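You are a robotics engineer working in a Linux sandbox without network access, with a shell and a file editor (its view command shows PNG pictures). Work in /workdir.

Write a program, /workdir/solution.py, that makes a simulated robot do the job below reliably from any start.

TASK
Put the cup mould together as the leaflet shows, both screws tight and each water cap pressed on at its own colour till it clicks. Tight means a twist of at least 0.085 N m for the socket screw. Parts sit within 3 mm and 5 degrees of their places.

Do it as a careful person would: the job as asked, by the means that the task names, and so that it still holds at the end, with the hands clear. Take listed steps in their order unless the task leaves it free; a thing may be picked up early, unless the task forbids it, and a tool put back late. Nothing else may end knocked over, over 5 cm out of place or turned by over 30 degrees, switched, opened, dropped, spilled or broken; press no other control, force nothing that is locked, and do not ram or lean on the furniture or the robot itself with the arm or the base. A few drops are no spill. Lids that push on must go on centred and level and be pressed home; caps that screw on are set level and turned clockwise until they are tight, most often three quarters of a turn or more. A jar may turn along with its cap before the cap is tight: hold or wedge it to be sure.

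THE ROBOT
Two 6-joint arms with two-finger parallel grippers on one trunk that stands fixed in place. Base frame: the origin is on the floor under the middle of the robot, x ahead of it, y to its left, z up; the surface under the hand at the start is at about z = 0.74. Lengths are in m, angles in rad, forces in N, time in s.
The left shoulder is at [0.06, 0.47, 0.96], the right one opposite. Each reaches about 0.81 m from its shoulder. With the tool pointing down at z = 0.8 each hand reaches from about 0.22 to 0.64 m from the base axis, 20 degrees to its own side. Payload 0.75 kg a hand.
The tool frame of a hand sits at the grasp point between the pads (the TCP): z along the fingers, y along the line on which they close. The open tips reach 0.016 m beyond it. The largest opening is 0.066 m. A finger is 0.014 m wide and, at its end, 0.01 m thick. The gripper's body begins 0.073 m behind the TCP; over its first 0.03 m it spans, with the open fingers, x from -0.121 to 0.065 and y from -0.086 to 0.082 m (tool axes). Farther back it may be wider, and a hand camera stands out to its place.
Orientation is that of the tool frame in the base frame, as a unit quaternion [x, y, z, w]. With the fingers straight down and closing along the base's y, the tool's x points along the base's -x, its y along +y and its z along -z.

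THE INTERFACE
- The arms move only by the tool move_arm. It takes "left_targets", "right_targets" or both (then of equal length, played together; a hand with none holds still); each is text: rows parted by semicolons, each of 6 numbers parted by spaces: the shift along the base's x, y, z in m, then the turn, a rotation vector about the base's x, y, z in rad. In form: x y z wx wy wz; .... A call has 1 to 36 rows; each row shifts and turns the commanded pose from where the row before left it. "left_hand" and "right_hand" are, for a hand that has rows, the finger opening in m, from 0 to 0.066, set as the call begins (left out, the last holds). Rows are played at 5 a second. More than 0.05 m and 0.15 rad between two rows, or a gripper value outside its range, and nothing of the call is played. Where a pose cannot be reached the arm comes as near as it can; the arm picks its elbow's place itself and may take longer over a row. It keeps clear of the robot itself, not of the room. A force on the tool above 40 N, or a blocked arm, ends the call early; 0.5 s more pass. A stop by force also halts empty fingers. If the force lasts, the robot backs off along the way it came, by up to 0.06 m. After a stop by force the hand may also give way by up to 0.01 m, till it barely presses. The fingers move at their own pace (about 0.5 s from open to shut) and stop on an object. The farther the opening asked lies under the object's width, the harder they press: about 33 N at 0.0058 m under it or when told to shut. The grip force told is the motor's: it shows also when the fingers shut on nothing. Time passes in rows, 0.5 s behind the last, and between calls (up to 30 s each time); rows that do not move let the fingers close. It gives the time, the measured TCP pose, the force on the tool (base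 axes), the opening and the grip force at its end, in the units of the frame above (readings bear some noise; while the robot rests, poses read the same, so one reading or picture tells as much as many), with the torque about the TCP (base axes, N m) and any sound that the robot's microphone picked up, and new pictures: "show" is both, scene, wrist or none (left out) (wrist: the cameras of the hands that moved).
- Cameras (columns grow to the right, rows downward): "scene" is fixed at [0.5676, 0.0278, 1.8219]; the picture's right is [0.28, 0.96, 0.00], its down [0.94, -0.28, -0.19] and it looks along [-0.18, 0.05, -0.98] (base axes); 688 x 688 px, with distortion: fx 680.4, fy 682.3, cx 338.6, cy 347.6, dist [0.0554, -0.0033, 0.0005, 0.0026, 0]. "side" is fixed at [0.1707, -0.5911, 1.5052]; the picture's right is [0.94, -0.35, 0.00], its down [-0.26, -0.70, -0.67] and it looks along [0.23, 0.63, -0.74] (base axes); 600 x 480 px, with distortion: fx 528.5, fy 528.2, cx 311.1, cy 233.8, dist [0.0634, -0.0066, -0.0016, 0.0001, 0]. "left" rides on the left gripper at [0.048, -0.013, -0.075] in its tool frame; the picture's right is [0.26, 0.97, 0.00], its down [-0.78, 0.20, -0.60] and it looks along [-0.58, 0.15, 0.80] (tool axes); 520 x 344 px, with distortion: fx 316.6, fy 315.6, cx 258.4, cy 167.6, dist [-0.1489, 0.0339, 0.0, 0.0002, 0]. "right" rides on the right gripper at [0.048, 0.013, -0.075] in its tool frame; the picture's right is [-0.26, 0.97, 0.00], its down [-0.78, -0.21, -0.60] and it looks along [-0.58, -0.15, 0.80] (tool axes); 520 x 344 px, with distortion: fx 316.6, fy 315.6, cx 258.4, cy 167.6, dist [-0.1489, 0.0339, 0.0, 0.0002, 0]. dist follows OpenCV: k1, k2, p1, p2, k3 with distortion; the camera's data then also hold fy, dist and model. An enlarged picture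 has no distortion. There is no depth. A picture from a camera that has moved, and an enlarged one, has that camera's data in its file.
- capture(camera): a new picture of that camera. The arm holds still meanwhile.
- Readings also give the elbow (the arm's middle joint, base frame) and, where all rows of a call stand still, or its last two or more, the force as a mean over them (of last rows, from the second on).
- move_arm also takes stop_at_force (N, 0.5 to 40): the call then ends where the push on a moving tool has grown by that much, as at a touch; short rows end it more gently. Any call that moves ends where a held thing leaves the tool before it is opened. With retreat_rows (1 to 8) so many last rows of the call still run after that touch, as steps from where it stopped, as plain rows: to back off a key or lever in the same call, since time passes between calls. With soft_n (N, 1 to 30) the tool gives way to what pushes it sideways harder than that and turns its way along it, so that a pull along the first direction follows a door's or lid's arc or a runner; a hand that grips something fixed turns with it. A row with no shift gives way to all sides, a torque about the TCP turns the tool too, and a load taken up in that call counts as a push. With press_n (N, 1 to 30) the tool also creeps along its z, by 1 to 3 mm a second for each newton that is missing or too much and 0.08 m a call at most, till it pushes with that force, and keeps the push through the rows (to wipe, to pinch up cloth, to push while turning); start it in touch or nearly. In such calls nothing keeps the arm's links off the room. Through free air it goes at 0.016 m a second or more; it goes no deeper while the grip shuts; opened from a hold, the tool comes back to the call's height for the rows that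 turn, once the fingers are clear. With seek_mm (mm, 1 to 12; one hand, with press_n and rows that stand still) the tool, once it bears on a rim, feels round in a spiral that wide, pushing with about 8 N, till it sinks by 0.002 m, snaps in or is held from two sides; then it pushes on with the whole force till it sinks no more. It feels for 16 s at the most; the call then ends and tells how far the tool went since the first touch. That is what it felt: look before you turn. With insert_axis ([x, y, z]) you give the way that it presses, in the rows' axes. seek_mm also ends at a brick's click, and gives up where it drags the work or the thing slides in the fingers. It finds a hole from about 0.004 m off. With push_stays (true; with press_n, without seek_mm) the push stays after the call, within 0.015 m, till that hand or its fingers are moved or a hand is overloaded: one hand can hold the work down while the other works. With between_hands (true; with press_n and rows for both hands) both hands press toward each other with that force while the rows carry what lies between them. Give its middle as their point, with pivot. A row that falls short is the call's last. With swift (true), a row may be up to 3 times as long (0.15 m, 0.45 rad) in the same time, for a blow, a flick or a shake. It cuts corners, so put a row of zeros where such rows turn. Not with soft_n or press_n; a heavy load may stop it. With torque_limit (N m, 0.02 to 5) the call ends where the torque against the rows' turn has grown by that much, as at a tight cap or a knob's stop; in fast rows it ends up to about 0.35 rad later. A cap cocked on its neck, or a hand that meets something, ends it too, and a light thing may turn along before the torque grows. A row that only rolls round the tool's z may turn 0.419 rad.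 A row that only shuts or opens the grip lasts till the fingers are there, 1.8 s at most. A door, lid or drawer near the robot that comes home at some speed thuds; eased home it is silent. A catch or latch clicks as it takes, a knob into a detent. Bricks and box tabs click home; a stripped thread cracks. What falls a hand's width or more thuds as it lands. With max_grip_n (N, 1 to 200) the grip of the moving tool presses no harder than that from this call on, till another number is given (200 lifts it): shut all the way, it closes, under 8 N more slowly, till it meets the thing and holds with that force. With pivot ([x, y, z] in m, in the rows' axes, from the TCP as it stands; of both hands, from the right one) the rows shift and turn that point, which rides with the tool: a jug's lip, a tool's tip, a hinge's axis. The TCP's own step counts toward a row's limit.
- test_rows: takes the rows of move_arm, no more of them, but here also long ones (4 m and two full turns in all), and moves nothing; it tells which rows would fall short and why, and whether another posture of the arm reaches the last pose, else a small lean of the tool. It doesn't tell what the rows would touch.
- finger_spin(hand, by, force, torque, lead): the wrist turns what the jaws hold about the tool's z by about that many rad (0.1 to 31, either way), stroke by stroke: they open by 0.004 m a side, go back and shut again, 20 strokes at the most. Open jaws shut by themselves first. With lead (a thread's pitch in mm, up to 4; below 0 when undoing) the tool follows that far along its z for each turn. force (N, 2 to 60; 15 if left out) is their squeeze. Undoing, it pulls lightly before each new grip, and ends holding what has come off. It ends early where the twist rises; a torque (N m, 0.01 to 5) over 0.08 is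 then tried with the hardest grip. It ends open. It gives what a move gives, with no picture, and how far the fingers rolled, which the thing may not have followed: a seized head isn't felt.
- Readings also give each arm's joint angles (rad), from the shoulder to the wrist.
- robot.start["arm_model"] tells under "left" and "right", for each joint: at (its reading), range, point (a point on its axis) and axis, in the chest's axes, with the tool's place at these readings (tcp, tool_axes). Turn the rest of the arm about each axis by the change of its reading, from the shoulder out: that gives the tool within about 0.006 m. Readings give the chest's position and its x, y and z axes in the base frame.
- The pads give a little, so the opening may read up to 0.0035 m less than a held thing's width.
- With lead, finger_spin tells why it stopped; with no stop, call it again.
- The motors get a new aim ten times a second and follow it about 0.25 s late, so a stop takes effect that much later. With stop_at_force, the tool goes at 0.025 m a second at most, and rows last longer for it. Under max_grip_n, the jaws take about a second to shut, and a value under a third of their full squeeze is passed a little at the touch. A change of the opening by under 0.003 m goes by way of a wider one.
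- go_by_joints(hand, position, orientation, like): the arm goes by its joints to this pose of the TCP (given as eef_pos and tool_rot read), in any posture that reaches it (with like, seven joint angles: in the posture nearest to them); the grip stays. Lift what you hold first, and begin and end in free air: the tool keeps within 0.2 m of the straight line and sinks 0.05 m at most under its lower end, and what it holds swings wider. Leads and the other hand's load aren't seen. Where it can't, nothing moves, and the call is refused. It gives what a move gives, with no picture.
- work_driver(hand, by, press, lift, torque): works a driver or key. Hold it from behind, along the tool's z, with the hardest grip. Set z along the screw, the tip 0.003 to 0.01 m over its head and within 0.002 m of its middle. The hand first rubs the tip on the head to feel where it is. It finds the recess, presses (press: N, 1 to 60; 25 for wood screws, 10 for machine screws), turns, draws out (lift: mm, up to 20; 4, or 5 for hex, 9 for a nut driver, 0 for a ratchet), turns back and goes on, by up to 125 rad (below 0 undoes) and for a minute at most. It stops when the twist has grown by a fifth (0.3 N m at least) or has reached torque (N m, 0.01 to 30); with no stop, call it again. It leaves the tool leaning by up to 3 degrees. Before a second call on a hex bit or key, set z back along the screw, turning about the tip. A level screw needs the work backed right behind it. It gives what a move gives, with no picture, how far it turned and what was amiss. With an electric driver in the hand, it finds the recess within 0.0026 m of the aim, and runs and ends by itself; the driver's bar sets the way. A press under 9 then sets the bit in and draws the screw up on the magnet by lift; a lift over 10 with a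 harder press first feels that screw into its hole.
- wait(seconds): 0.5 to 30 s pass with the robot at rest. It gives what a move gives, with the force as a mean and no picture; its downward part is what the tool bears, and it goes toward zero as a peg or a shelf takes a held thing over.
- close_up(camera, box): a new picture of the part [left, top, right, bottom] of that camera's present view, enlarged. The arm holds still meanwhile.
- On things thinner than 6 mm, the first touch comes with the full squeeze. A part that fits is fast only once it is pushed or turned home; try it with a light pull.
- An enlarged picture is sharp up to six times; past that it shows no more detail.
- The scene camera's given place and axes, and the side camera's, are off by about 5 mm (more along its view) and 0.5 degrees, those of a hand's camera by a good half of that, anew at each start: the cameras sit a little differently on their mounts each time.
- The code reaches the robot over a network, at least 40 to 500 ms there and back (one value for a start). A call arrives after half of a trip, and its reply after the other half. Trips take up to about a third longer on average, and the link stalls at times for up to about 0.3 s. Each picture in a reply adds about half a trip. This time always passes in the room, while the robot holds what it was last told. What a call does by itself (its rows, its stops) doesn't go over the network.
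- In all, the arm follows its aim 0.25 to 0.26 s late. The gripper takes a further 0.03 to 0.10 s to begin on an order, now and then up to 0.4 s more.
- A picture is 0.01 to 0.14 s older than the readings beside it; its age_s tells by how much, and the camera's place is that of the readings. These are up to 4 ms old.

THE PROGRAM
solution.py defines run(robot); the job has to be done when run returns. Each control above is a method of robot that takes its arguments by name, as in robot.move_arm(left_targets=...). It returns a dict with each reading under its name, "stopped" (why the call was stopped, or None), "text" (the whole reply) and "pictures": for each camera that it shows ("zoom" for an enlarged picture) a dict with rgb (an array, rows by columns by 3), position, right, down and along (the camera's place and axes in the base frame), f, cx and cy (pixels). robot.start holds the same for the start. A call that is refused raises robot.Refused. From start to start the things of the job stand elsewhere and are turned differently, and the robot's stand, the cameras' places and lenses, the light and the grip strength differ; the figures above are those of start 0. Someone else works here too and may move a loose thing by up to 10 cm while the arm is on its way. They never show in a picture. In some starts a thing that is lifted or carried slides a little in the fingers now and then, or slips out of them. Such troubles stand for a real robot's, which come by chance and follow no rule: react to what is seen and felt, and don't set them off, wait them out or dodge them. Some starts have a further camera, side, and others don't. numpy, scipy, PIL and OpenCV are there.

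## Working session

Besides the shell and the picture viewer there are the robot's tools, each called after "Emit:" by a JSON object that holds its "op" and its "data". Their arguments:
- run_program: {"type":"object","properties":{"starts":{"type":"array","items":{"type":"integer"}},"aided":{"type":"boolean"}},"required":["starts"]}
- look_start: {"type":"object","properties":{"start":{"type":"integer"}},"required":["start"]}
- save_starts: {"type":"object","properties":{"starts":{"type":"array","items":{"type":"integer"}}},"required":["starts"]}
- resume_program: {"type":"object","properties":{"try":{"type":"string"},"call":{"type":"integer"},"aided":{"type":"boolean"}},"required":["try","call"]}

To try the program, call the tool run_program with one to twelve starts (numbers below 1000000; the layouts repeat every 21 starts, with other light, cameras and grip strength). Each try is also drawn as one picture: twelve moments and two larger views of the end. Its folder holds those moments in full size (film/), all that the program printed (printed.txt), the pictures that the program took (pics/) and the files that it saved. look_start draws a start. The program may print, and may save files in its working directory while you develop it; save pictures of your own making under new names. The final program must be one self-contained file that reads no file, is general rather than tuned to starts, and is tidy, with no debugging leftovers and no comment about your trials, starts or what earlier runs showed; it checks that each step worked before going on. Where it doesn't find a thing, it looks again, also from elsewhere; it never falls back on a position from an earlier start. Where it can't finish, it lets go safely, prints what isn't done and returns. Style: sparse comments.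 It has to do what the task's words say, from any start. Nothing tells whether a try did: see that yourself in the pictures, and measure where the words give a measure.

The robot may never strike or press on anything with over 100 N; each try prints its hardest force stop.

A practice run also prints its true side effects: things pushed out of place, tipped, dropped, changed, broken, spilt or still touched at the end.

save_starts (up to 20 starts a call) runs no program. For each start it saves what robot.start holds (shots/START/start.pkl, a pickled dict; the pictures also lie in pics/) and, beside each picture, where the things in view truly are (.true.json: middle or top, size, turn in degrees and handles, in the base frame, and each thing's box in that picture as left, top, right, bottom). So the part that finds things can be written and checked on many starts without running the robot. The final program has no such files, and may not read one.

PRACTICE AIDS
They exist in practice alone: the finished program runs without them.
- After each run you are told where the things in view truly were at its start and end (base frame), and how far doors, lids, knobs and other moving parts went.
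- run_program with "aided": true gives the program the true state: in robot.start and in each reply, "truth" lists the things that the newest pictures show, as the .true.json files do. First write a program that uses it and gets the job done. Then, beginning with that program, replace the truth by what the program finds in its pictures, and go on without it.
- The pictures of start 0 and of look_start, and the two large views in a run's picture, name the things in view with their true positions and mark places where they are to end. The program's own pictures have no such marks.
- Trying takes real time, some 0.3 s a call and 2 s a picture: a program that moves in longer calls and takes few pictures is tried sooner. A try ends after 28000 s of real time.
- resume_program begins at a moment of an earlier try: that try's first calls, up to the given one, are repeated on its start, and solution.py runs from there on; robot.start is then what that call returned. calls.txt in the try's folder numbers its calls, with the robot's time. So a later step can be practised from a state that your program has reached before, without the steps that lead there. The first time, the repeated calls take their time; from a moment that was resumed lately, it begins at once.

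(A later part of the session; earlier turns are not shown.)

```bash
cd /workdir && wc -l src/*.py dev/head.py dev/main.py dev/log.py dev/build.py && cat dev/head.py dev/main.py dev/build.py dev/log.py
```

```text
   378 src/arm.py
    31 src/exp_common.py
    33 src/exp_common2.py
   213 src/find.py
   245 src/fitter.py
   256 src/job.py
    98 src/kin.py
   219 src/order.py
    52 src/parts.py
   292 src/plan.py
   241 src/scout.py
   177 src/shapes.py
   200 src/vision.py
   367 src/world.py
    12 dev/head.py
    16 dev/main.py
    50 dev/log.py
     5 dev/build.py
  2885 total
import re
from collections import Counter, namedtuple
from functools import lru_cache, partial
from itertools import combinations, product

import cv2
import numpy as np
from scipy.linalg import null_space
from scipy.ndimage import map_coordinates
from scipy.optimize import linprog
from scipy.spatial import ConvexHull, cKDTree
from scipy.spatial.transform import Rotation


def run(robot):
    LOGFILE.append(open("log.txt", "w"))
    robot = Counted(robot)
    try:
        job = Job(robot)
        WORLD.append(job.world)
        job.work()
    except Exception:
        traceback.print_exc(file=LOGFILE[0])
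        NOTES.append(traceback.format_exc()[-300:])
    log("NOTE end")
    dump()
    LOGFILE[0].close()
    print("\n".join(NOTES[-14:]))
import sys
main=sys.argv[1] if len(sys.argv)>1 else 'dev/main.py'
files=['dev/head.py']+[f'src/{n}.py' for n in('kin','shapes','parts','vision','find','world')]+['dev/log.py']+[f'src/{n}.py' for n in('arm','plan','order','scout','fitter','job')]+[main]
s=''.join(open(f).read() for f in files)
open('solution.py','w').write(s); compile(s,'solution.py','exec')


import pickle, time, traceback
np.set_printoptions(precision=4, suppress=True, linewidth=200)
LOG, SNAPS, NOTES, WORLD, DATA = [], [], [], [], []
def dump():
    pickle.dump((LOG, SNAPS), open('log.pkl', 'wb'))
    pickle.dump(DATA, open('data.pkl', 'wb'))
def keep(*d):
    if len(DATA) < 170:
        DATA.append([dict(jpg=cv2.imencode('.jpg', x.rgb, [cv2.IMWRITE_JPEG_QUALITY, 93])[1], T=x.T, f=x.f, c=x.c, dist=x.dist) if isinstance(x, View) else x for x in d])
CALLS = [0, 0.0, time.time(), 0]
LOGFILE = []
def log(*a):
    head = f"[{CALLS[0]} p{CALLS[3]} {CALLS[1]:.0f}s {time.time() - CALLS[2]:.0f}r {time.process_time():.0f}c]"
    print(head, *a, flush=True, file=LOGFILE[0] if LOGFILE else None)
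    if str(a[0]).startswith(("TROUBLE", "NOTE")):
        NOTES.append(head + " " + " ".join(map(str, a))[:110])
def snapshot(arm):
    w = WORLD[0]
    SNAPS.append(dict(p=CALLS[3], side=arm.side, q=arm.q, errors=arm.errors.copy(), cov=arm.cov.copy(), mount=arm.mount, width=arm.width,
                      load=w.things.index(arm.load) if arm.load in w.things else None, grip=arm.grip, tool=arm.tool(),
                      things=[(t.kind, t.T.copy(), t.placed) for t in w.things], corrections=dict(w.corrections)))
TRUTH = {}
def tell_truth(kind):
    for x in TRUTH.get("last", []):
        if {"collar": "locating", "ring": "stripper ring", "red cap": "red water", "blue cap": "blue water"}.get(kind, kind) in x["name"]:
            log("      TRUE", {k: v for k, v in x.items() if k not in ("box", "handles")})
class Late(Exception): pass
class Counted:
    def __init__(s, robot):
        s.robot, s.start, s.Refused = robot, robot.start, robot.Refused
        s.seen = {}
    def __getattr__(s, name):
        def f(**k):
            CALLS[0] += 1
            if time.time() - CALLS[2] > 5400: raise Late()
            r = getattr(s.robot, name)(**k)
            if r.get("truth"): TRUTH["last"] = r["truth"]
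            CALLS[1] = r.get("t", CALLS[1])
            CALLS[3] += bool(r.get("pictures"))
            if name not in ("capture", "close_up"):
                odd = [l for l in r["text"].split("\n") if not l.startswith(("t:", "left_", "right_", "chest", "stops so far")) and "joints allow" not in l]
                if odd: log("      TEXT", " | ".join(odd)[:300])
            for x in r.get("truth") or []:
                if "screw" in x["name"] and x["foot_top_z"][0] > 0.8:
                    key = tuple(np.round(x["centre"][:2], 2)); val = (x["foot_top_z"], x.get("yaw"))
                    if s.seen.get(key) != val and x["foot_top_z"][0] < 0.815: s.seen[key] = val; log("      TRUTH", x["centre"], x["foot_top_z"], x.get("yaw"))
            return r
        return f
```

```bash
cd /workdir && cat src/arm.py src/job.py
```

```text
OPEN = 0.066
PINCH = np.array([0.0041, 0, 0.0125])
TRAVEL = TABLE + 0.185
REACH = 0.596
STAND = (0.17, 0.825)
LOWEST = np.array([-3.0, -1.6, 0.48, -3.0, 0.22, -3.0])
HIGHEST = np.array([3.0, 1.21, 3.0, 3.0, 2.15, 3.0])
BAND = np.array([1.8, 12.5, 6.5, 2.2, 2.8, 3.0]) * 1e-3
GIVE = np.array([0, 2.1, 1.9, 14, 7.7, 0]) * 1e-3
JERK = np.array([0.8, 2.0, 2.2, 0.9, 1.7, 1.0]) * 1e-3
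TICK = 1.534e-3
LOCAL = np.array([0.0005] * 3 + [0.0012] * 3)
ERRORS = np.r_[0.02, 0.012, 0.012, 0.06, 0.04, 0.04, [0.007] * 3, [0.002] * 3, LOCAL]


class Trouble(Exception):
    """A step did not work."""


def lever(r):
    """Carries a small motion, shift and turn, over to a point r away."""
    return np.block([[np.eye(3), np.cross(np.eye(3), r).T], [np.zeros((3, 3)), np.eye(3)]])


def raised(T, height):
    return pose(p=height * UP) @ T


def backed(T, distance):
    return T @ pose(p=-distance * UP)


def spaced(length):
    return np.linspace(0, length, 1 + int(np.ceil(length / 0.015)))


def straight(A, B, step):
    x = small_motion(B @ inv(A), A[:3, 3])
    n = 1 + int(max(np.linalg.norm(x[:3]) / step, np.linalg.norm(x[3:]) / 0.11))
    return [motion(x * k / n, A[:3, 3]) @ A for k in range(1, n + 1)]


class Arm:
    """One arm. It learns its joints' friction from the readings, and where the hand truly is from pictures."""

    def __init__(self, robot, side):
        self.robot, self.side, self.reading = robot, side, robot.start
        self.load = self.hold = self.grip = self.shown = None
        self.push, self.opening, self.retreat, self.clicks, self.mishaps = 0.0, OPEN, (0, 0), 0, Counter()
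        self.aim = fk(side, self.q + 0.7 * self.sag(self.q))
        self.band = BAND.copy()
        self.friction_cov = np.array([np.diag([0.004, b / 5]) ** 2 for b in BAND])
        self.errors, self.cov = np.zeros(18), np.diag(ERRORS ** 2)
        told = pose(Rotation.from_quat(self.read("tool_rot")).as_matrix(), self.read("eef_pos"))
        self.mount = inv(told) @ View(robot.start["pictures"][side]).T

    def read(self, name):
        return self.reading[f"{self.side}_{name}"]

    @property
    def q(self):
        return np.delete(self.read("joint angles"), 2) * JOINT_SIGN[self.side]

    @property
    def width(self):
        return self.read("gripper_width")

    def holds(self, kind):
        return self.load is not None and self.load.kind == kind

    def sag(self, q):
        """How far each joint's aim must lead to bear the weight of the arm and its load, and to push down."""
        T, points, axes = chain(self.side, q)
        load = (MASS.get(self.load.kind, 0) if self.load else 0) - self.push / 9.81
        masses = ((0.8, points[1:3].mean(0), 1), (0.7, points[2:4].mean(0), 2), (1.2, apply(T, -0.12 * UP), 5),
                  (load, apply(T, PINCH), 5))
        return GIVE * sum(9.81 * m * (np.cross(at - points, UP) * axes).sum(1) * (np.arange(6) <= last)
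                          for m, at, last in masses)

    def tool(self, q=None):
        e = self.errors
        T = motion(e[6:12], SHOULDER[self.side]) @ fk(self.side, (self.q if q is None else q) + e[:6])
        return motion(e[12:], T[:3, 3]) @ T

    def held(self):
        return self.tool() @ self.grip

    def nominal(self, T):
        T = T.copy()
        T[..., :3, 3] -= self.errors[12:15]
        T[..., :3, :3] = rot(-self.errors[15:]) @ T[..., :3, :3]
        return inv(motion(self.errors[6:12], SHOULDER[self.side])) @ T

    def joints(self, T):
        return ik(self.side, self.nominal(T)) - self.errors[:6]

    def meets_body(self, T):
        """Whether the hand comes near the robot's stand or the arm's own foot."""
        T, foot = self.nominal(T), SHOULDER[self.side]
        meets, near = np.array(np.linalg.norm(wrist(self.side, T)[..., :2], axis=-1) < 0.2), T[..., 0, 3] < 0.41
        x, y, z = np.moveaxis(apply_each(T[near], hand_points(self.side, OPEN, 30)).astype(np.float32), -1, 0)
        stand = np.hypot(np.maximum(x - STAND[0], 0), np.maximum(z - STAND[1], 0)) < 0.032
        meets[near] |= (stand | (np.hypot(x - foot[0], y - foot[1]) < 0.125)).any(-1)
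        return meets

    def reaches(self, T):
        q = self.joints(T)
        fit = np.array(((q > LOWEST) & (q < HIGHEST)).all(-1) & (q[..., 2] + self.errors[2] > LOWEST[2]))
        fit[fit] = ~self.meets_body(T[fit])
        return fit

    def slopes(self, q, point):
        """How the hand moves at the point with each of the hidden errors."""
        to_point = lever(point - fk(self.side, q)[:3, 3])
        return np.hstack([to_point @ jacobian(self.side, q), lever(point - SHOULDER[self.side]), to_point])

    def learn(self, q, point, x, C):
        """Takes in that the hand was seen x, with covariance C, away from where it was thought to be."""
        H = self.slopes(q, point)
        gain = self.cov @ H.T @ np.linalg.inv(H @ self.cov @ H.T + C)
        self.errors = self.errors + gain @ x
        self.cov = self.cov - gain @ H @ self.cov

    def forget(self, before, after):
        keep = np.r_[np.ones(12), np.full(6, np.exp(-np.linalg.norm(after - before) / 0.5))]
        self.errors, self.cov = self.errors * keep, self.cov * np.outer(keep, keep)
        J = jacobian(self.side, after) * (after != before) * 0.3 * TICK
        self.cov[12:, 12:] += np.diag((1 - keep[12:] ** 2) * LOCAL ** 2) + J @ J.T

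    def call(self, control, **arguments):
        before = self.q
        self.reading = control(**arguments)
        self.clicks += bool(re.search("heard.*(click|snap)", self.reading["text"]))
        self.forget(before, self.q)

    def lose_aim(self):
        """A stop sets the aim to the measured pose, from which the arm sinks as far as friction lets it."""
        self.push = 0.0
        sag = self.sag(self.q)
        self.aim = fk(self.side, self.q + sag - np.clip(sag, -self.band, self.band))
        self.friction_cov[:, 0, 0] = (2 * BAND + 0.005) ** 2

    def play(self, aims, opening=None, **options):
        rows = []
        for T in aims:
            x = small_motion(T @ inv(self.aim), self.aim[:3, 3])
            n = 1 + int(max(np.linalg.norm(x[:3]) / 0.049, np.linalg.norm(x[3:]) / 0.148))
            rows += [" ".join(f"{v:.7f}" for v in x / n)] * n
            self.aim = T
        if opening is not None:
            options[f"{self.side}_hand"] = float(np.clip(opening, 0, OPEN))
        for i in range(0, len(rows), 36):
            self.call(self.robot.move_arm, **{f"{self.side}_targets": ";".join(rows[i:i + 36])}, **options)
            if self.reading["stopped"] or "out of reach" in self.reading["text"]:
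                self.lose_aim()
                raise Trouble(f"the {self.side} arm was stopped: {self.reading['stopped'] or 'out of reach'}")

    def follow(self, path, opening=None, free=True, push=0.0, **options):
        """Goes through these joint angles, each joint's aim leading by what its friction takes, and eases to rest."""
        start = last = self.q
        aims = [ik(self.side, self.aim)]
        command, way = aims[0] - self.sag(start), np.zeros(6)
        self.push = push
        for q in path:
            moves = np.abs(q - last) > 0.3 * TICK
            way = np.where(moves, np.sign(q - last), way)
            last = np.where(moves, q, last)
            command = np.where(moves, q + way * self.band, command)
            aims.append(command + self.sag(last))
        while np.abs(aims[-1] - aims[-2]).max() > 0.004:
            aims.insert(-1, (aims[-1] + aims[-2]) / 2)
        self.play([fk(self.side, q) for q in aims[1:] + aims[-1:]], opening, **options)
        LOG.append((self.side, free, start, last, way, command, self.q, self.band.copy(), len(path)))  #D
        if free and not push:
            self.learn_friction(command - self.q - way * self.band, way, np.linalg.norm(last - start))

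    def learn_friction(self, misses, way, distance):
        command = ik(self.side, self.aim)
        for j, P in enumerate(self.friction_cov):
            P += np.diag([0.003, 0.05 * BAND[j]]) ** 2 * (0.01 + min(distance, 1.5))
            if way[j]:
                h = np.array([1, way[j]])
                gain = P @ h / (h @ P @ h + JERK[j] ** 2)
                command[j] -= gain[0] * misses[j]
                self.band[j] = np.clip(self.band[j] + gain[1] * misses[j], 0.5 * BAND[j], 1.7 * BAND[j])
                P -= np.outer(gain, h @ P)
        self.aim = fk(self.side, command)

    def go(self, poses, opening=None, free=True, **options):
        self.follow([self.joints(T) for T in poses], opening, free, **options)

    def line(self, T, step=0.02, opening=None, free=True, **options):
        self.go(straight(self.tool(), T, step), opening, free, **options)

    def rub(self, point, push, radius, shift=np.zeros(3)):
        """Pushes down while the point slides by shift and circles. Shoulder and elbow keep their aims."""
        joints = [0, 3, 4, 5]
        J = self.slopes(self.q, point)[:, joints] * np.array([1, 1, 0.3, 0.05, 0.05, 0.08])[:, None]
        steps = np.zeros((6, 3))
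        steps[joints] = np.linalg.pinv(J)[:, :3]
        sizes = np.r_[0, 0, 0.5, [1] * 9, 0.5, 0] if radius else np.zeros(3)
        places = [shift * min(1, k / 3) + radius * size * rz(k * np.pi / 4)[:, 0] for k, size in enumerate(sizes)]
        self.follow([self.q + steps @ p for p in places], free=False, push=push)

    def slant(self, point):
        """How the point moves, for each unit that it rises, when the shoulder alone moves."""
        way = self.slopes(self.q, point)[:3, 1]
        return way / way[2]

    def dip(self, point, depth):
        """Lowers the point by the shoulder alone, so that the other joints add no scatter."""
        step = -depth / self.slopes(self.q, point)[2, 1] * np.eye(6)[1]
        self.follow([self.q + k * step for k in (0.5, 1)], free=False)

    def relax(self, opening=None):
        self.push = 0.0
        self.play([fk(self.side, self.q + self.sag(self.q))] * 2, opening)

    def set_fingers(self, opening, **options):
        self.play([self.aim] * 2, opening, **options)

    def settle(self, T, point, slack, tries):
        """Brings the hand to T, within slack at the point, by as few joints as will do: each adds its own scatter."""
        for attempt in range(tries + 1):
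            error = small_motion(T @ inv(self.tool()), point) / slack
            if np.linalg.norm(error) < 1 or attempt == tries:
                return np.linalg.norm(error) < 1
            J = self.slopes(self.q, point)[:, :6] / slack[:, None]
            options = []
            for joints in (list(c) for n in range(1, 7) for c in combinations(range(6), n)):
                step = np.zeros(6)
                step[joints] = np.linalg.lstsq(J[:, joints], error, rcond=None)[0]
                options.append((((error - J @ step) ** 2).sum() + ((J * JERK)[:, joints] ** 2).sum(), step))
            self.follow([self.q + min(options, key=first)[1]])

    def polar(self, T):
        """The wrist's bearing and distance from the shoulder, the tool's height, its heading off that bearing, its lean."""
        x, y, _ = wrist(self.side, T)
        bearing, heading = np.arctan2(y, x), np.arctan2(-T[0, 1], T[1, 1])
        lean = np.arctan2(T[:3, 2] @ rz(heading)[:, 0], -T[2, 2])
        roll = ik(self.side, T)[5]
        return np.array([bearing, np.hypot(x, y), T[2, 3], wrap(heading - bearing + roll) - roll, lean])

    def from_polar(self, c):
        R = tool_rot(c[0] + c[3], c[4])
        return pose(R, [*(SHOULDER[self.side] + c[1] * rz(c[0])[:, 0] + HAND * R[:, 2])[:2], c[2]])

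    def ascent(self, T, height):
        """Poses from T straight up by height, drawn in where that is out of reach."""
        poses = np.array([raised(T, z) for z in spaced(max(height, 0))])
        W = wrist(self.side, self.nominal(poses))
        out, most = np.hypot(W[:, 0], W[:, 1]), np.clip(np.linalg.norm(W[0]), REACH, REACH + 0.002)
        poses[:, :2, 3] -= W[:, :2] * np.maximum(1 - np.sqrt(most ** 2 - W[:, 2] ** 2) / out, 0)[:, None]
        return list(poses)

    def way_up(self, T, lift=0.0, back=0.0):
        """Poses from T up by lift, back along the fingers, and on up to travelling height."""
        way = self.ascent(T, lift)
        way += [backed(way[-1], d) for d in spaced(back)[1:]]
        return way + self.ascent(way[-1], TRAVEL + 0.035 * self.holds("key") - way[-1][2, 3])[1:]

    def sweep(self, *stations):
        poses = []
        for a, b in zip(stations, stations[1:]):
            d = np.abs(b - a)
            n = 1 + int(max(np.hypot(0.7 * d[0], np.hypot(d[1], d[2])) / 0.04, (d[0] + d[3] + d[4]) / 0.13))
            poses += [self.from_polar(a + (b - a) * k / n) for k in range(1, n + 1)]
        return poses

    def folded(self, bearing):
        """A resting pose near the shoulder; the bearing counts outward."""
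        bearing *= np.sign(SHOULDER[self.side][1])
        return pose(tool_rot(bearing), SHOULDER[self.side] + rz(bearing) @ (0.26, 0, 0.02))

    def shadow(self, T, eye):
        """The share of the table that the arm, with its hand at T, hides from the eye."""
        joints = chain(self.side, ik(self.side, T))[1]
        P = np.vstack([np.linspace(a, b, 8) for a, b in zip(joints[1:4], [*joints[2:4], T[:3, 3]])])
        rays = grid((X, 0.24, 0.02), (Y, 0.5, 0.02)) + (0.48, 0, TABLE) - eye
        misses = np.linalg.norm(np.cross(rays[:, None], P - eye), axis=2).min(1) / np.linalg.norm(rays, axis=1)
        return np.mean(misses < 0.07)

    def view(self):
        view = View(self.robot.capture(camera=self.side)["pictures"][self.side])
        view.q, view.told = self.q, view.T
        view.T = self.tool() @ self.mount
        snapshot(self)  #D
        return view

    def enlarge(self, view, point, width):
        """An enlarged picture, about that wide at the point, of the view just taken."""
        extent = np.array([view.w, view.h]) * np.clip(width / pixel_size(view, point) / view.w, 1 / 6, 1)
        corner = np.clip(view.project(point) - extent / 2, 0, (view.w, view.h) - extent)
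        box = [int(b) for b in (*corner, *(corner + extent))]
        near = View(self.robot.close_up(camera=self.side, box=box)["pictures"]["zoom"])
        near.T = view.T @ inv(view.told) @ near.T
        return near

    def own_fingers(self, q=None):
        return fingers(self.width, 1.0), self.tool(q)

    def calibrate_mount(self, views):
        """Finds where the camera truly sits on the hand from the open fingers in its pictures."""
        shape, here = fingers(self.width), np.eye(4)
        shifts, found = grid(*[(e, 0.011, 0.001) for e in np.eye(3)]), []
        for view in views:
            view.T = self.mount
        E = outline(views[0], shape, here)
        start = shifts[sum(shift_scores(view, E, here, shifts, 3) for view in views).argmax()]
        for view in views:
            D = align(view, [(shape, here)], [], self.mount[:3, 3], [0.003] * 3 + [0.005] * 3, start=np.r_[start, 0, 0, 0])[0]
            found.append(small_motion(D, self.mount[:3, 3]))
< truncated lines 315-344 >
... * 1e3).round(1))  #D
            if other[0] > share + 0.06:
                share, T = other
        thing.T, self.grip, self.shown = T, inv(tool) @ T, share
        x = small_motion(inv(self.first_grip) @ self.grip, np.zeros(3))  #D
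        log("   in hand", round(share, 2), (x[:3] * 1e3).round(2), np.degrees(x[3:]).round(2))  #D

    def locate(self, view, bodies, hiding=(), doubt=0.0):
        """Finds the hand from where known things show in its picture; doubt is how well they are known."""
        view.T = self.tool(view.q) @ self.mount
        eye, hiding = view.T[:3, 3], [self.own_fingers(view.q), *hiding]
        E = scene_outline(view, bodies, hiding, 7)
        if len(E) < 40:
            return 0.0
        H = self.slopes(view.q, eye)
        prior = 4 * H @ self.cov @ H.T + np.diag([(doubt + 0.0004) ** 2] * 3 + [0.001 ** 2] * 3)
        shift, turn = (np.sqrt(np.trace(prior[k, k]) / 3) for k in (slice(3), slice(3, 6)))
        reach = min(0.04, 1.5 * (shift + 0.2 * turn))
        start, reaches = np.zeros(6), (8, 6, 4, 3, 2, 2)
        if reach > 0.005:
            right, down, along = view.T[:3, :3].T
            shifts = grid((right, reach, 0.003), (down, reach, 0.003), (along, reach / 2, 0.007))
            fits = []
            for spin in grid((along, min(0.11, 1.5 * turn), 0.035)):
                scores = shift_scores(view, E, motion(np.r_[0, 0, 0, spin], eye), shifts, 6)
                fits.append((scores.max(), np.r_[shifts[scores.argmax()], spin]))
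            start, reaches = max(fits, key=first)[1], (14, 12, 10, *reaches)
            prior += np.diag([0.003 ** 2] * 3 + [0.015 ** 2] * 3)
        D, share, C = align(view, bodies, hiding, eye, np.linalg.cholesky(prior), reaches, start)
        x = small_motion(inv(D), eye)
        log("   locate", len(E), round(share, 2), (small_motion(inv(D), self.tool(view.q)[:3, 3]) * 1e3).round(1), round(reach * 1e3, 1))  #D
        if share > 0.55:
            self.learn(view.q, eye, x, C + np.diag([doubt ** 2 + 1e-9] * 3 + [(2 * doubt) ** 2 + 1e-8] * 3))
            view.T = self.tool(view.q) @ self.mount
        return share


THREAD_TURNS, PITCH = 4, 0.001
# The twist is reckoned from the motors, so it must read well over the 0.085 N m that are asked for.
TIGHT, AMPLE = 0.2, 0.27
SIXTH, PLAY = np.radians([60, 8])


class Job(Fitter):
    """Builds the mould in the leaflet's order."""

    def __init__(self, robot):
        super().__init__(robot)
        self.planner = self.key_plan = self.worker = self.key_yaw = self.was = self.unread = None
        self.seated, self.places, self.strokes = [], [], 0

    def run_in(self, screw):
        """Turns the screw down by strokes of the whole hand about its axis, till the fingers slide on it."""
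        arm, hold, yaws = self.planner.strokes(screw)
        log("run in", arm.side, np.degrees(hold.lean), np.degrees(yaws[[0, -1]]), hold.tool[:3, 3])  #D
        plate, opening = self.world.top(), hold.openings[0]
        place, screw.heading, firm = (inv(plate.T) @ screw.T)[:, 3], None, False

        def at(yaw, height=0.0):
            screw.T[:2, 3] = (plate.T @ place)[:2]
            return upright(yaw, [*screw.T[:2, 3], TABLE + SCREW_HOME + height]) @ hold.tool

        self.travel(arm, arm.way_up(at(yaws[0], 0.012)), opening)
        arm.opening, arm.retreat = opening, (0.02, 0)
        for _ in range(50):
            left = 2 * np.pi * THREAD_TURNS - screw.turned
            screw.T[2, 3] = TABLE + SCREW_HOME + PITCH * max(left / 2 / np.pi, 0)
            view, head = self.sight(arm, screw), apply(screw.T, 0.021 * UP)
            if left < 0:
                near, before = arm.enlarge(view, head, 0.03), screw.heading
                keep("socket", CALLS[3], screw.T.copy(), near)  #D
                screw.heading, clear = socket_heading(near, screw.T, [arm.own_fingers()])
                log("   heading", np.degrees(screw.heading).round(1), round(clear, 2))  #D
                if firm and before is not None and abs(wrap(6 * (screw.heading - before))) < 1:
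                    self.seated.append(screw)
                    log("NOTE seated", np.degrees(screw.turned).round())  #D
                    return self.withdraw(arm)
            height = max(screw.T[2, 3] - TABLE - SCREW_HOME - 0.001, 0.0007)
            arm.line(at(yaws[0], height + 0.001), 0.004)
            arm.settle(at(yaws[0], height), head, SNUG * (1, 1, 0.8, 1, 1, 1), 4 if left > 0 else 7)
            arm.relax(0)
            log("   shut", arm.width, (small_motion(arm.tool() @ inv(at(yaws[0])), head) * 1e3).round(1))  #D
            yaw, bite = yaws[0], 0.0065 < arm.width < 0.0108
            firm = bite and (arm.tool() - at(yaw, height))[2, 3] < 0.0016
            if bite:
                span = left + 0.6 if left >= 0 else SIXTH / 2 + 0.01
                arm.go([at(y, height) for y in yaws[1:] if yaws[0] - y < span], free=False)
                yaw -= wrap(yaws[0] - yaw_of(arm.tool() @ inv(hold.tool)) - 2) + 2
                screw.turned += yaws[0] - yaw
            log("   turned", np.degrees(screw.turned).round(), arm.width, arm.read("contact_force"), arm.read("wrist_torque"), (small_motion(arm.tool() @ inv(at(yaw)), head) * 1e3).round(1))  #D
            arm.relax(opening)
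            arm.go([at(yaw, 0.006), *(at(y, 0.012) for y in np.linspace(yaw, yaws[0], 2 + int((yaws[0] - yaw) / 0.14)))])
        raise Trouble("the screw does not run down")

    def hand_over(self, giver, hold):
        taker = self.other(giver)
        self.travel(giver, [self.planner.meeting(giver, taker, hold) @ inv(giver.grip)])
        giver.check_grip(giver.view())
        stance = Stance(0, HALF_TURN, hold.openings[0], LOOK_BACK, (0, 0))
        self.take(giver.load, Plan(0, taker, hold, stance, stance))

    def fetch_key(self):
        """Gives the arm that holds the key ready for work."""
        key = self.world.one("key")
        if not any(arm.load for arm in self.arms):
            self.key_plan, self.worker = self.planner.key_plans(self.seated)
            log("key", self.key_plan.arm.side, np.degrees(self.key_plan.hold.lean), self.key_plan.take, self.worker and np.degrees(self.worker[1].lean))  #D
            self.wanted, self.key_yaw = key, yaw_of(key.T @ self.key_plan.take.turn)
            self.take(key, self.key_plan)
        if self.worker and self.key_plan.arm.load:
            self.hand_over(self.key_plan.arm, self.worker[1])
        return next(arm for arm in self.arms if arm.load)

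    def tighten(self, screw):
        """Turns the seated screw on with the key, a little at a time, till the twist has risen or the stroke ends."""
        def twist():
            shaft = (arm.held() - arm.tool())[:3, 3] * (1, 1, 0)
            return (arm.read("wrist_torque") - np.cross(shaft, arm.read("contact_force")))[2]

        arm = self.fetch_key()
        yaws = self.planner.key_stroke(arm, arm.hold, screw)[1]
        self.strokes += 1
        if yaws is None or self.strokes > 24:
            raise Trouble("the key does not get the screw tight")
        start = yaws[0] - (yaws[0] - screw.heading) % SIXTH
        heads = [upright(yaw, apply(screw.T, SCREW * UP)) for yaw in np.arange(start, yaws[-1] - 0.01, -PLAY / 2)]
        log("stroke", np.degrees([yaws[0], start, yaws[-1]]).round())  #D
        self.travel(arm, arm.way_up(raised(heads[0], 0.025) @ inv(arm.grip)))
        arm.go([raised(heads[0], 0.025) @ pose(rz(turn)) @ inv(arm.grip) for turn in (PLAY / 2, PLAY, PLAY, PLAY / 2, 0)])
        idle = twist()
        log("   idle", round(idle, 3), arm.read("wrist_torque"))  #D
        self.sight(arm)
        arm.retreat = (0.02, 0)
        self.peck(arm, screw, heads[0], heads[::5] + heads[-1:])
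        depth, self.unread = (arm.held() - heads[0])[2, 3], screw
        for head in heads[2:]:
            arm.go([raised(head, depth) @ inv(arm.grip)], free=False, push=4.0)
            screw.twist = twist() - idle
            log("   turned", round(screw.twist, 3), self.off(arm, head), arm.read("contact_force"), arm.read("wrist_torque"), arm.width)  #D
            if screw.twist > AMPLE or wrap(yaw_of(arm.held()) - yaw_of(head)) > 0.045:
                break
        log("NOTE twist", round(screw.twist, 2), np.degrees(start - yaw_of(head)).round())  #D
        self.ease_out(arm)
        self.withdraw(arm)

    def ease_out(self, arm):
        """Takes the twist off the key and wiggles it out of the socket."""
        arm.relax()
        start = arm.held()
        turns = np.r_[0.6 * PLAY, [1.2 * PLAY] * 2, 1.2 * PLAY + 0.05 * np.sin(np.arange(17) * np.pi / 2)]
        heights = np.r_[0, 0, 0, np.linspace(0, 0.01, 17)]
        poses = [raised(start, height) @ pose(rz(turn)) @ inv(arm.grip) for turn, height in zip(turns, heights)]
        arm.go(poses[:3], free=False)
        log("   turned back", self.off(arm, start), arm.read("contact_force"), arm.read("wrist_torque"), arm.width)  #D
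        arm.go(poses[3:], free=False)
        log("   eased out", self.off(arm, start), arm.read("contact_force"), arm.read("wrist_torque"), arm.width)  #D

    def read_socket(self, screw):
        """Reads the heading of the screw's socket, for the next stroke of the key."""
        arm, head = min(self.arms, key=lambda a: a.load is not None), apply(screw.T, SCREW * UP)
        self.park(self.other(arm))
        vantages = list(self.vantages(arm, head, [self.other(arm).tool()]))
        if not vantages:
            raise Trouble("no way to see the screw")
        self.travel(arm, [min(vantages, key=lambda v: v[1][2] / (v[1] @ v[1]))[0]], OPEN)
        near = arm.enlarge(self.sight(arm, screw), head, 0.03)
        keep("socket", CALLS[3], screw.T.copy(), near)  #D
        screw.heading, self.unread = socket_heading(near, screw.T, [])[0], None
        log("NOTE heading", np.degrees(screw.heading).round(1))  #D

    def return_key(self):
        arm, stance, holder = self.key_plan.arm, self.key_plan.take, self.world.one("holder")
        if not arm.load:
            self.hand_over(self.other(arm), self.key_plan.hold)
        key, home = arm.load, upright(self.key_yaw, apply(holder.T, IN_HOLDER[:3, 3]))
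        mouth = raised(home, (HOLDER - KEY_FOOT) * MM)
        self.travel(arm, arm.way_up(raised(mouth, 0.02) @ inv(arm.grip)))
        self.sight(arm)
        arm.retreat = stance.way
        self.peck(arm, holder, mouth, [home])
        self.lower(arm, home)
        self.park(self.other(arm))
        self.let_go(arm, stance, home)
        self.look_at(arm, key)
        self.wanted = None
        self.withdraw(arm)

    def carry_out(self, move):
        arm, thing = move.plan.arm, move.thing
        log(thing.kind, arm.side, np.degrees(move.plan.hold.lean).round(), [(round(s.cost, 1), round(yaw_of(s.turn), 2), *np.round([s.opening, s.back, *s.way], 3).tolist()) for s in move.plan[3:]], thing.T[:3, 3], move.goal[:3, 3], move.final)  #D
        self.wanted, self.was = thing, Thing(thing.kind, thing.T)
        arm.mishaps[thing.kind, move.plan.hold.lean] += 1
        self.take(thing, move.plan)
        (self.fit if move.final else self.stand)(arm, move.plan.put, move.goal)
        arm.mishaps[thing.kind, move.plan.hold.lean] -= 1
        self.wanted = None

    def free_hands(self):
        """Takes the hands away from the work, and sets down the part that they still hold."""
        for arm in self.out[:]:
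            if arm.load and arm.lost_load():
                arm.load.T, arm.load = arm.held(), None
            if not arm.load:
                arm.relax(max(arm.opening, arm.width))
            self.withdraw(arm)
        for arm in self.arms:
            if arm.load and arm.load.loose:
                self.stand(arm, *self.planner.refuge(arm))
                self.wanted = None

    def recover(self):
        """Clears the hands and finds again the thing that they were at."""
        self.free_hands()
        world, thing = self.world, self.wanted
        if thing and not any(arm.load for arm in self.arms):
            if thing.kind == "key":
                self.clear_view()
                whole = world.picture("scene")
                world.find_key(whole, world.tiles("scene", whole))
            elif thing in world.things and not thing.placed:
                world.things.remove(thing)
                world.lost = [self.was, thing]
                world.on_mould = gap(np.r_[thing.middle[:2], TABLE][None], [world.one("base").body])[0] < 0.02
                self.places = [t.middle for t in world.lost][:1 + (np.linalg.norm(thing.middle - self.was.middle) > 0.08)]
            self.wanted = None
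        if world.missing() and not any(arm.load for arm in self.arms):
            world.upset.update(world.missing())
            self.search(self.places)
            world.on_mould = True

    def next_move(self, stage):
        """Where there seems to be no way to a part, its place is doubted."""
        try:
            return self.planner.next_move(stage)
        except Trouble:
            for thing in self.planner.waiting(STEPS[stage].kind)[-1:]:
                self.wanted = self.was = thing
                self.world.not_there.append(thing)
            raise

    def advance(self, stage):
        """Takes the next action of this step of the leaflet; False when none is left."""
        screws = [t for t in self.world.things if t.kind == "screw" and t.placed]
        loose, slack = [t for t in screws if t not in self.seated], [t for t in screws if t.twist < TIGHT]
        if self.planner.goals(STEPS[stage].kind):
            self.carry_out(self.next_move(stage))
        elif loose:
            self.run_in(loose[0])
        elif self.unread in slack:
            self.read_socket(self.unread)
        elif slack:
            self.tighten(slack[0])
        elif any(arm.load for arm in self.arms):
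            self.return_key()
        else:
            return False
        return True

    def assemble(self):
        for stage in range(len(STEPS)):
            troubles, troubled, busy = 0, False, True
            while busy:
                try:
                    if troubled:
                        self.recover()
                    troubled = False
                    busy = self.advance(stage)
                except Trouble as trouble:
                    log("TROUBLE", trouble)  #D
                    troubles, troubled = troubles + 1, True
                    if troubles > 9:
                        raise

    def prepare(self):
        self.clear_view()
        self.world.find_parts(*self.world.find_fixtures("scene"))
        log("missing", self.world.missing())  #D
        for arm in self.arms:
            self.calibrate(arm)
        self.search()
        self.planner = Planner(self.world, self.arms)

    def work(self):
        try:
            self.prepare()
            self.assemble()
        except Trouble as trouble:
            log("NOTE gave up:", trouble)
            self.free_hands()
        for arm in self.out[:]:
            self.park(arm)
```

```bash
cd /workdir && sed -n 312,348p src/arm.py; cat src/fitter.py
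```

```text
        for view in views:
            D = align(view, [(shape, here)], [], self.mount[:3, 3], [0.003] * 3 + [0.005] * 3, start=np.r_[start, 0, 0, 0])[0]
            found.append(small_motion(D, self.mount[:3, 3]))
        self.mount = inv(motion(np.median(found, 0), self.mount[:3, 3])) @ self.mount

    def lost_load(self):
        return self.width < self.hold.width - 0.0055

    def feel_load(self):
        if self.lost_load():
            raise Trouble(f"the {self.load.kind} has slipped from the fingers")

    def check_grip(self, view):
        """Measures how the part sits in the fingers; if it shows worse than before, it may have slid."""
        self.feel_load()
        thing, tool = self.load, self.tool()
        held, pinch, across = tool @ self.grip, apply(tool, PINCH), tool[:3, 1]
        up = held[:3, 2]
        ahead = np.cross(across, up)
        shifts = [0.0008 * ahead, 0.0001 * across, 0.0006 * up]
        turns = [0.002 * ahead, 0.015 * across, (1e-6 if thing.round else 0.003) * up]
        spread = np.array([np.r_[s, 0, 0, 0] for s in shifts] + [np.r_[0, 0, 0, t] for t in turns]).T

        def fit(reaches, rise=0.0, tilt=0.0):
            T = motion(np.r_[rise * up, tilt * across], pinch) @ held
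            D, share, _ = align(view, [(thing.solids, T)], [self.own_fingers()], pinch, spread, reaches, spacing=2.0)
            return share, D @ T

        share, T = fit((3, 2, 2))
        if share < min(self.shown - 0.06, 0.8) or share < 0.55:
            starts = [(rise, 0) for rise in np.arange(0.006, -0.02, -0.003)] + [(0, tilt) for tilt in (-0.14, -0.07, 0.07, 0.14)]
            other = max((fit((8, 6, 4, 3, 2, 2), *start) for start in starts), key=first)
            log("   wide", round(share, 2), round(other[0], 2), (small_motion(other[1] @ inv(held), pinch) * 1e3).round(1))  #D
            if other[0] > share + 0.06:
                share, T = other
        thing.T, self.grip, self.shown = T, inv(tool) @ T, share
        x = small_motion(inv(self.first_grip) @ self.grip, np.zeros(3))  #D


PECKS = 24
COARSE = np.array([0.002, 0.002, 0.001, 0.03, 0.03, 0.03])
SNUG = np.array([0.001, 0.001, 0.0008, 0.02, 0.02, 0.03])
FINE = np.array([0.0005, 0.0005, 0.0015, 0.012, 0.012, 0.05])


class Fitter(Scout):
    """Takes things up and puts them in their places."""

    wanted = None

    def take(self, thing, plan):
        arm, kind, hold, stance = plan.arm, thing.kind, plan.hold, plan.take
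        turn, giver = stance.turn, self.other(arm)

        def part():
            return thing.T @ turn

        self.travel(arm, arm.way_up(backed(part() @ hold.tool, LOOK_BACK), 0, stance.back - LOOK_BACK), stance.opening)
        arm.opening, arm.retreat = stance.opening, (0, stance.back - LOOK_BACK)
        self.look_at(arm, thing)
        arm.line(backed(part() @ hold.tool, 0.02), 0.012)
        arm.retreat = (0, stance.back - 0.02)
        self.look_at(arm, thing, 6)
        tool = part() @ hold.tool
        arm.retreat = (0, stance.back)
        self.close_in(arm, tool, COARSE if hold.width > 0.015 and stance.cost < 5 else SNUG)
        log("   at grasp", (small_motion(arm.tool() @ inv(tool), apply(tool, PINCH)) * 1e3).round(1))  #D
        arm.relax(0)
        log("   gripped", arm.width, arm.read("gripper_force"), (small_motion(arm.tool() @ inv(tool), apply(tool, PINCH)) * 1e3).round(1))  #D
        if not -0.0045 < arm.width - hold.width < 0.002:
            raise Trouble(f"the fingers missed the {kind}")
        grip = inv(hold.tool)
        grip[[0, 2], 3] = (inv(arm.tool()) @ part())[[0, 2], 3]
        arm.load, arm.hold, arm.grip, arm.retreat, arm.shown = thing, hold, grip, stance.way, 1.0
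        arm.first_grip = grip  #D
        if giver.load is thing:
            self.let_go(giver, stance, arm.held())
            self.withdraw(giver)
        self.withdraw(arm)
        log("   lifted", arm.width, arm.read("contact_force"))  #D
        arm.check_grip(arm.view())

    def close_in(self, arm, tool, slack):
        """Brings the open fingers round a part; in a tight place they come down where there is most room."""
        pinch, P = apply(tool, PINCH), hand_points(arm.side, arm.opening, 4)
        P = apply_each(np.array([tool, backed(tool, 0.006)]), P[P[:, 2] > -0.02]).reshape(-1, 3)
        shifts = grid((tool[:3, 0], 0.0041, 0.001), (tool[:3, 1], 0.0021, 0.001))
        room = gap(P + shifts[:, None], self.world.bodies(), 0.004).min(1)
        beside = pose(p=shifts[(room - 0.2 * np.linalg.norm(shifts, axis=1)).argmax()]) @ tool
        log("   room", round(room[len(room) // 2] * 1e3, 1), round(room.max() * 1e3, 1), ((beside - tool)[:3, 3] * 1e3).round(1))  #D
        for attempt in range(3):
            if attempt or room[len(room) // 2] < 0.0035:
                arm.line(backed(beside, 0.014), 0.005, free=not attempt)
                arm.settle(backed(beside, 0.014), pinch, SNUG * (1, 1, 2, 1, 1, 1), 5)
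            arm.line(backed(beside, 0.003), 0.005)
            if any(arm.settle(tool, pinch, widen * slack, 4) for widen in (1, 1.5, 2 + 0.7 * attempt)):
                return
            log("NOTE not settled", (small_motion(arm.tool() @ inv(tool), pinch) * 1e3).round(1))  #D
        raise Trouble("the fingers do not get round the part")

    def withdraw(self, arm):
        """Leaves by the way that was planned, gently at first."""
        way = arm.way_up(arm.tool(), *arm.retreat)
        if len(way) > 1:
            gentle = [T for A, B in zip(way, way[1:3]) for T in straight(A, B, 0.005)]
            arm.go(gentle + way[3:], free=False)
        arm.retreat = (0, 0)

    def off(self, arm, goal):  #D
        x = small_motion(inv(goal) @ arm.held(), np.zeros(3))  #D
        return np.r_[x[:3] * 1e3, np.degrees(x[3:])].round(2)  #D

    def let_go(self, arm, stance, T):
        arm.load.T, arm.load, arm.retreat = T, None, (0, stance.back)
        arm.relax()
        arm.set_fingers(stance.opening)
        arm.line(backed(arm.tool(), 0.04), 0.008, free=False)
        arm.retreat = (0, stance.back - 0.04)

    def stand(self, arm, stance, spot):
        """Sets the part down on the table."""
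        thing, T = arm.load, spot @ stance.turn

        def height():
            return (arm.held() - T)[2, 3]

        def look():
            view = arm.view()
            arm.check_grip(view)
            arm.locate(view, self.world.bodies(thing, self.world.one("leaflet")), [thing.body], doubt=0.001)

        self.travel(arm, arm.way_up(raised(T, 0.016) @ inv(arm.grip)))
        look()
        for _ in range(4):
            arm.settle(raised(T, 0.004) @ inv(arm.grip), T[:3, 3], np.array([0.003, 0.003, 0.0015, 0.012, 0.012, 0.05]), 8)
            T[:2, 3] = arm.held()[:2, 3]
            for _ in range(4):
                if height() > 0.0004:
                    arm.line(raised(arm.tool(), -0.0003 - height()), 0.002, free=False)
                    log("   lowered", self.off(arm, T), arm.read("contact_force"))  #D
            look()
            log("   standing", self.off(arm, T))  #D
            if height() < 0.002 and (thing.fallen or arm.held()[2, 2] > np.cos(0.04)):
                break
        x = small_motion(arm.held() @ inv(T), T[:3, 3]) * (1, 1, 0, 0, 0, 1)
        self.let_go(arm, stance, motion(x, T[:3, 3]) @ T)
        self.look_at(arm, thing)
        self.withdraw(arm)

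    def aim_at(self, arm, mouth, slack, tries=4):
        """Holds the load over the mouth, on the line along which the shoulder will lower it."""
        point = mouth[:3, 3]
        for height in (0.003, None):
            height = height or max(arm.held()[2, 3] - point[2], 0.001)
            arm.settle(pose(p=height * arm.slant(point)) @ mouth @ inv(arm.grip), point, slack, tries)
        log("   ready", self.off(arm, mouth), (((arm.held()[:3, 3] - point) - arm.slant(point) * (arm.held()[2, 3] - point[2]))[:2] * 1e3).round(2))  #D

    def lower(self, arm, seat):
        """Lowers the load toward its seat for as long as it goes."""
        before = np.inf
        while 0.001 < (arm.held() - seat)[2, 3] < before - 0.003:
            before = (arm.held() - seat)[2, 3]
            arm.line(raised(seat, max(before - 0.011, 0)) @ inv(arm.grip), 0.003, free=False)
            log("   down", self.off(arm, seat), arm.read("contact_force"))  #D

    def peck(self, arm, target, mouth, then):
        """Sets the tip of a thin thing on the mouth of its hole again and again, till it sinks in.

        The other hand watches, keeping clear of the poses that the thing is then to take."""
        point, unseen = mouth[:3, 3], 0
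        arm.line(raised(mouth, 0.009) @ inv(arm.grip), 0.005)
        posts = self.posts(arm, point, [T @ inv(arm.grip) for T in then])
        self.watch(arm, target, point, posts)
        log("   hovering", self.off(arm, mouth))  #D
        for attempt in range(PECKS):
            self.aim_at(arm, mouth, FINE * (0.8, 0.8, 0.7, 1.5, 1.5, 0.6))
            arm.dip(point, arm.held()[2, 3] - point[2] + 0.003)
            log("   dipped", self.off(arm, mouth), arm.read("contact_force"))  #D
            unseen = 0 if self.watch(arm, target, point, posts) else unseen + 1
            x, y, z = arm.held()[:3, 3] - point
            log("   pecked", self.off(arm, mouth))  #D
            if not unseen and z < -0.0016 and np.hypot(x, y) < (0.0035 if z < -0.004 else 0.002):
                log("NOTE pecks", arm.load.kind, target.kind, attempt + 1)  #D
                return
            for _ in range(3):
                if arm.held()[2, 3] < point[2] + 0.0012:
                    arm.dip(point, arm.held()[2, 3] - point[2] - 0.003)
            if unseen > 2:
                break
        raise Trouble(f"the {arm.load.kind} does not go into its hole")

    def fit(self, arm, stance, goal):
        """Puts the part into the mould: it is rubbed round the rim till it sinks, and then pressed home."""
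        thing, base = arm.load, self.world.one("base")
        step, plate, cap = STEPS[STAGE[thing.kind]], thing.kind in PLATES, "cap" in thing.kind
        rim = (step.rim - step.foot) * MM
        host = base if plate or cap else self.world.top()
        half_turns = round((yaw_of(host.T) - yaw_of(base.T)) / np.pi)
        level = upright(yaw_of(base.T) + np.pi * half_turns, [*base.T[:2, 3], host.T[2, 3]])
        place = inv(level) @ goal @ stance.turn
        slack = FINE * (1, 1, 1, 1, 1, 0.12) * 1.5 if plate else FINE
        clicks = arm.clicks

        def seat(height=0.0):
            return raised(host.T @ place, height)

        def off():
            return (arm.held() - seat())[:3, 3]

        def height():
            return off()[2] + 0.05 * plate * abs(arm.held()[2, 0])

        def rub_in():
            anew = True
            for attempt in range(12):
                if anew:
                    arm.line(seat(rim + 0.005) @ inv(arm.grip), 0.005, free=attempt == 0)
                    self.sight(arm)
                    log("   hover", self.off(arm, seat()))  #D
                    self.aim_at(arm, seat(rim), slack, 3)
                    arm.dip(seat(rim)[:3, 3], off()[2] - rim + 0.0005)
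                    log("   touch", self.off(arm, seat()), arm.read("contact_force"))  #D
                arm.rub(arm.held()[:3, 3], 6 + attempt % 3, 0.001 + 0.0004 * min(attempt, 6), -off() * (1, 1, 0))
                log("   rubbed", self.off(arm, seat()), arm.read("contact_force"))  #D
                self.sight(arm)
                log("   now at", self.off(arm, seat()))  #D
                if height() < rim - 0.004 and np.hypot(*off()[:2]) < 0.007:
                    log("NOTE slow fit", thing.kind, attempt) if attempt > 2 else 0  #D
                    return
                anew = attempt % 3 == 2 or arm.held()[2, 2] < np.cos(0.035)
            raise Trouble(f"the {thing.kind} does not go in")

        def press_home():
            for push in (6, 10, 14, 18, 22, 26) if cap else (6, 9, 12):
                self.lower(arm, seat())
                arm.rub(arm.held()[:3, 3], push, 0.00017 * min(push - 6, 6), -off() * (1, 1, 0) * (push > 6))
                log("   pressed", push, self.off(arm, seat()), arm.read("contact_force"))  #D
                self.sight(arm)
                log("   sits", self.off(arm, seat()))  #D
                if arm.clicks > clicks if cap else height() < 0.0015 + 0.0001 * (push - 6):
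                    return True
                if cap and push > 6 and height() > 0.0035:
                    break
            return False

        self.travel(arm, arm.way_up(seat(max(stance.way[0], rim + 0.014)) @ inv(arm.grip)))
        self.sight(arm)
        arm.retreat, home = (stance.way[0], 0), False
        try:
            if thing.kind == "screw":
                self.peck(arm, host, seat(rim), [seat()])
                self.lower(arm, seat(0.001))
                self.park(self.other(arm))
            else:
                for _ in range(5 if cap else 1):
                    if not home:
                        rub_in()
                        home = press_home()
        except Trouble:
            if not arm.lost_load():
                raise
        self.let_go(arm, stance, arm.held())
        self.confirm(arm, thing, seat(), home)
        self.withdraw(arm)

    def confirm(self, arm, thing, seat, pressed):
        """Checks in a picture that the part which was let go sits in its place."""
        view = self.sight(arm, thing)
        others, fits = [*self.world.bodies(thing), arm.own_fingers()], []
        for T in (seat,) if pressed else (seat, raised(seat, (thing.T - seat)[2, 3]), thing.T):
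            D, share, _ = align(view, [(thing.solids, T)], others, T[:3, 3], [0.0005, 0.0005, 0.004, 0.01, 0.01, 0.005],
                                (12, 8, 6, 4, 3, 2, 2))
            fits.append((share, D @ T))
        share, T = max(fits, key=first)
        log("   placed", thing.kind, pressed, round(share, 2), (small_motion(T @ inv(seat), seat[:3, 3]) * 1e3).round(1))  #D
        if share < (0.3 if pressed else 0.42):
            raise Trouble(f"the {thing.kind} is not in its place")
        x, y, z = (T - seat)[:3, 3]
        thing.placed = pressed or "cap" not in thing.kind and max(np.hypot(x, y), z) < 0.0022
        thing.T, self.wanted = seat if thing.placed else T, None
        if not thing.placed:
            raise Trouble(f"the {thing.kind} does not go home")
```

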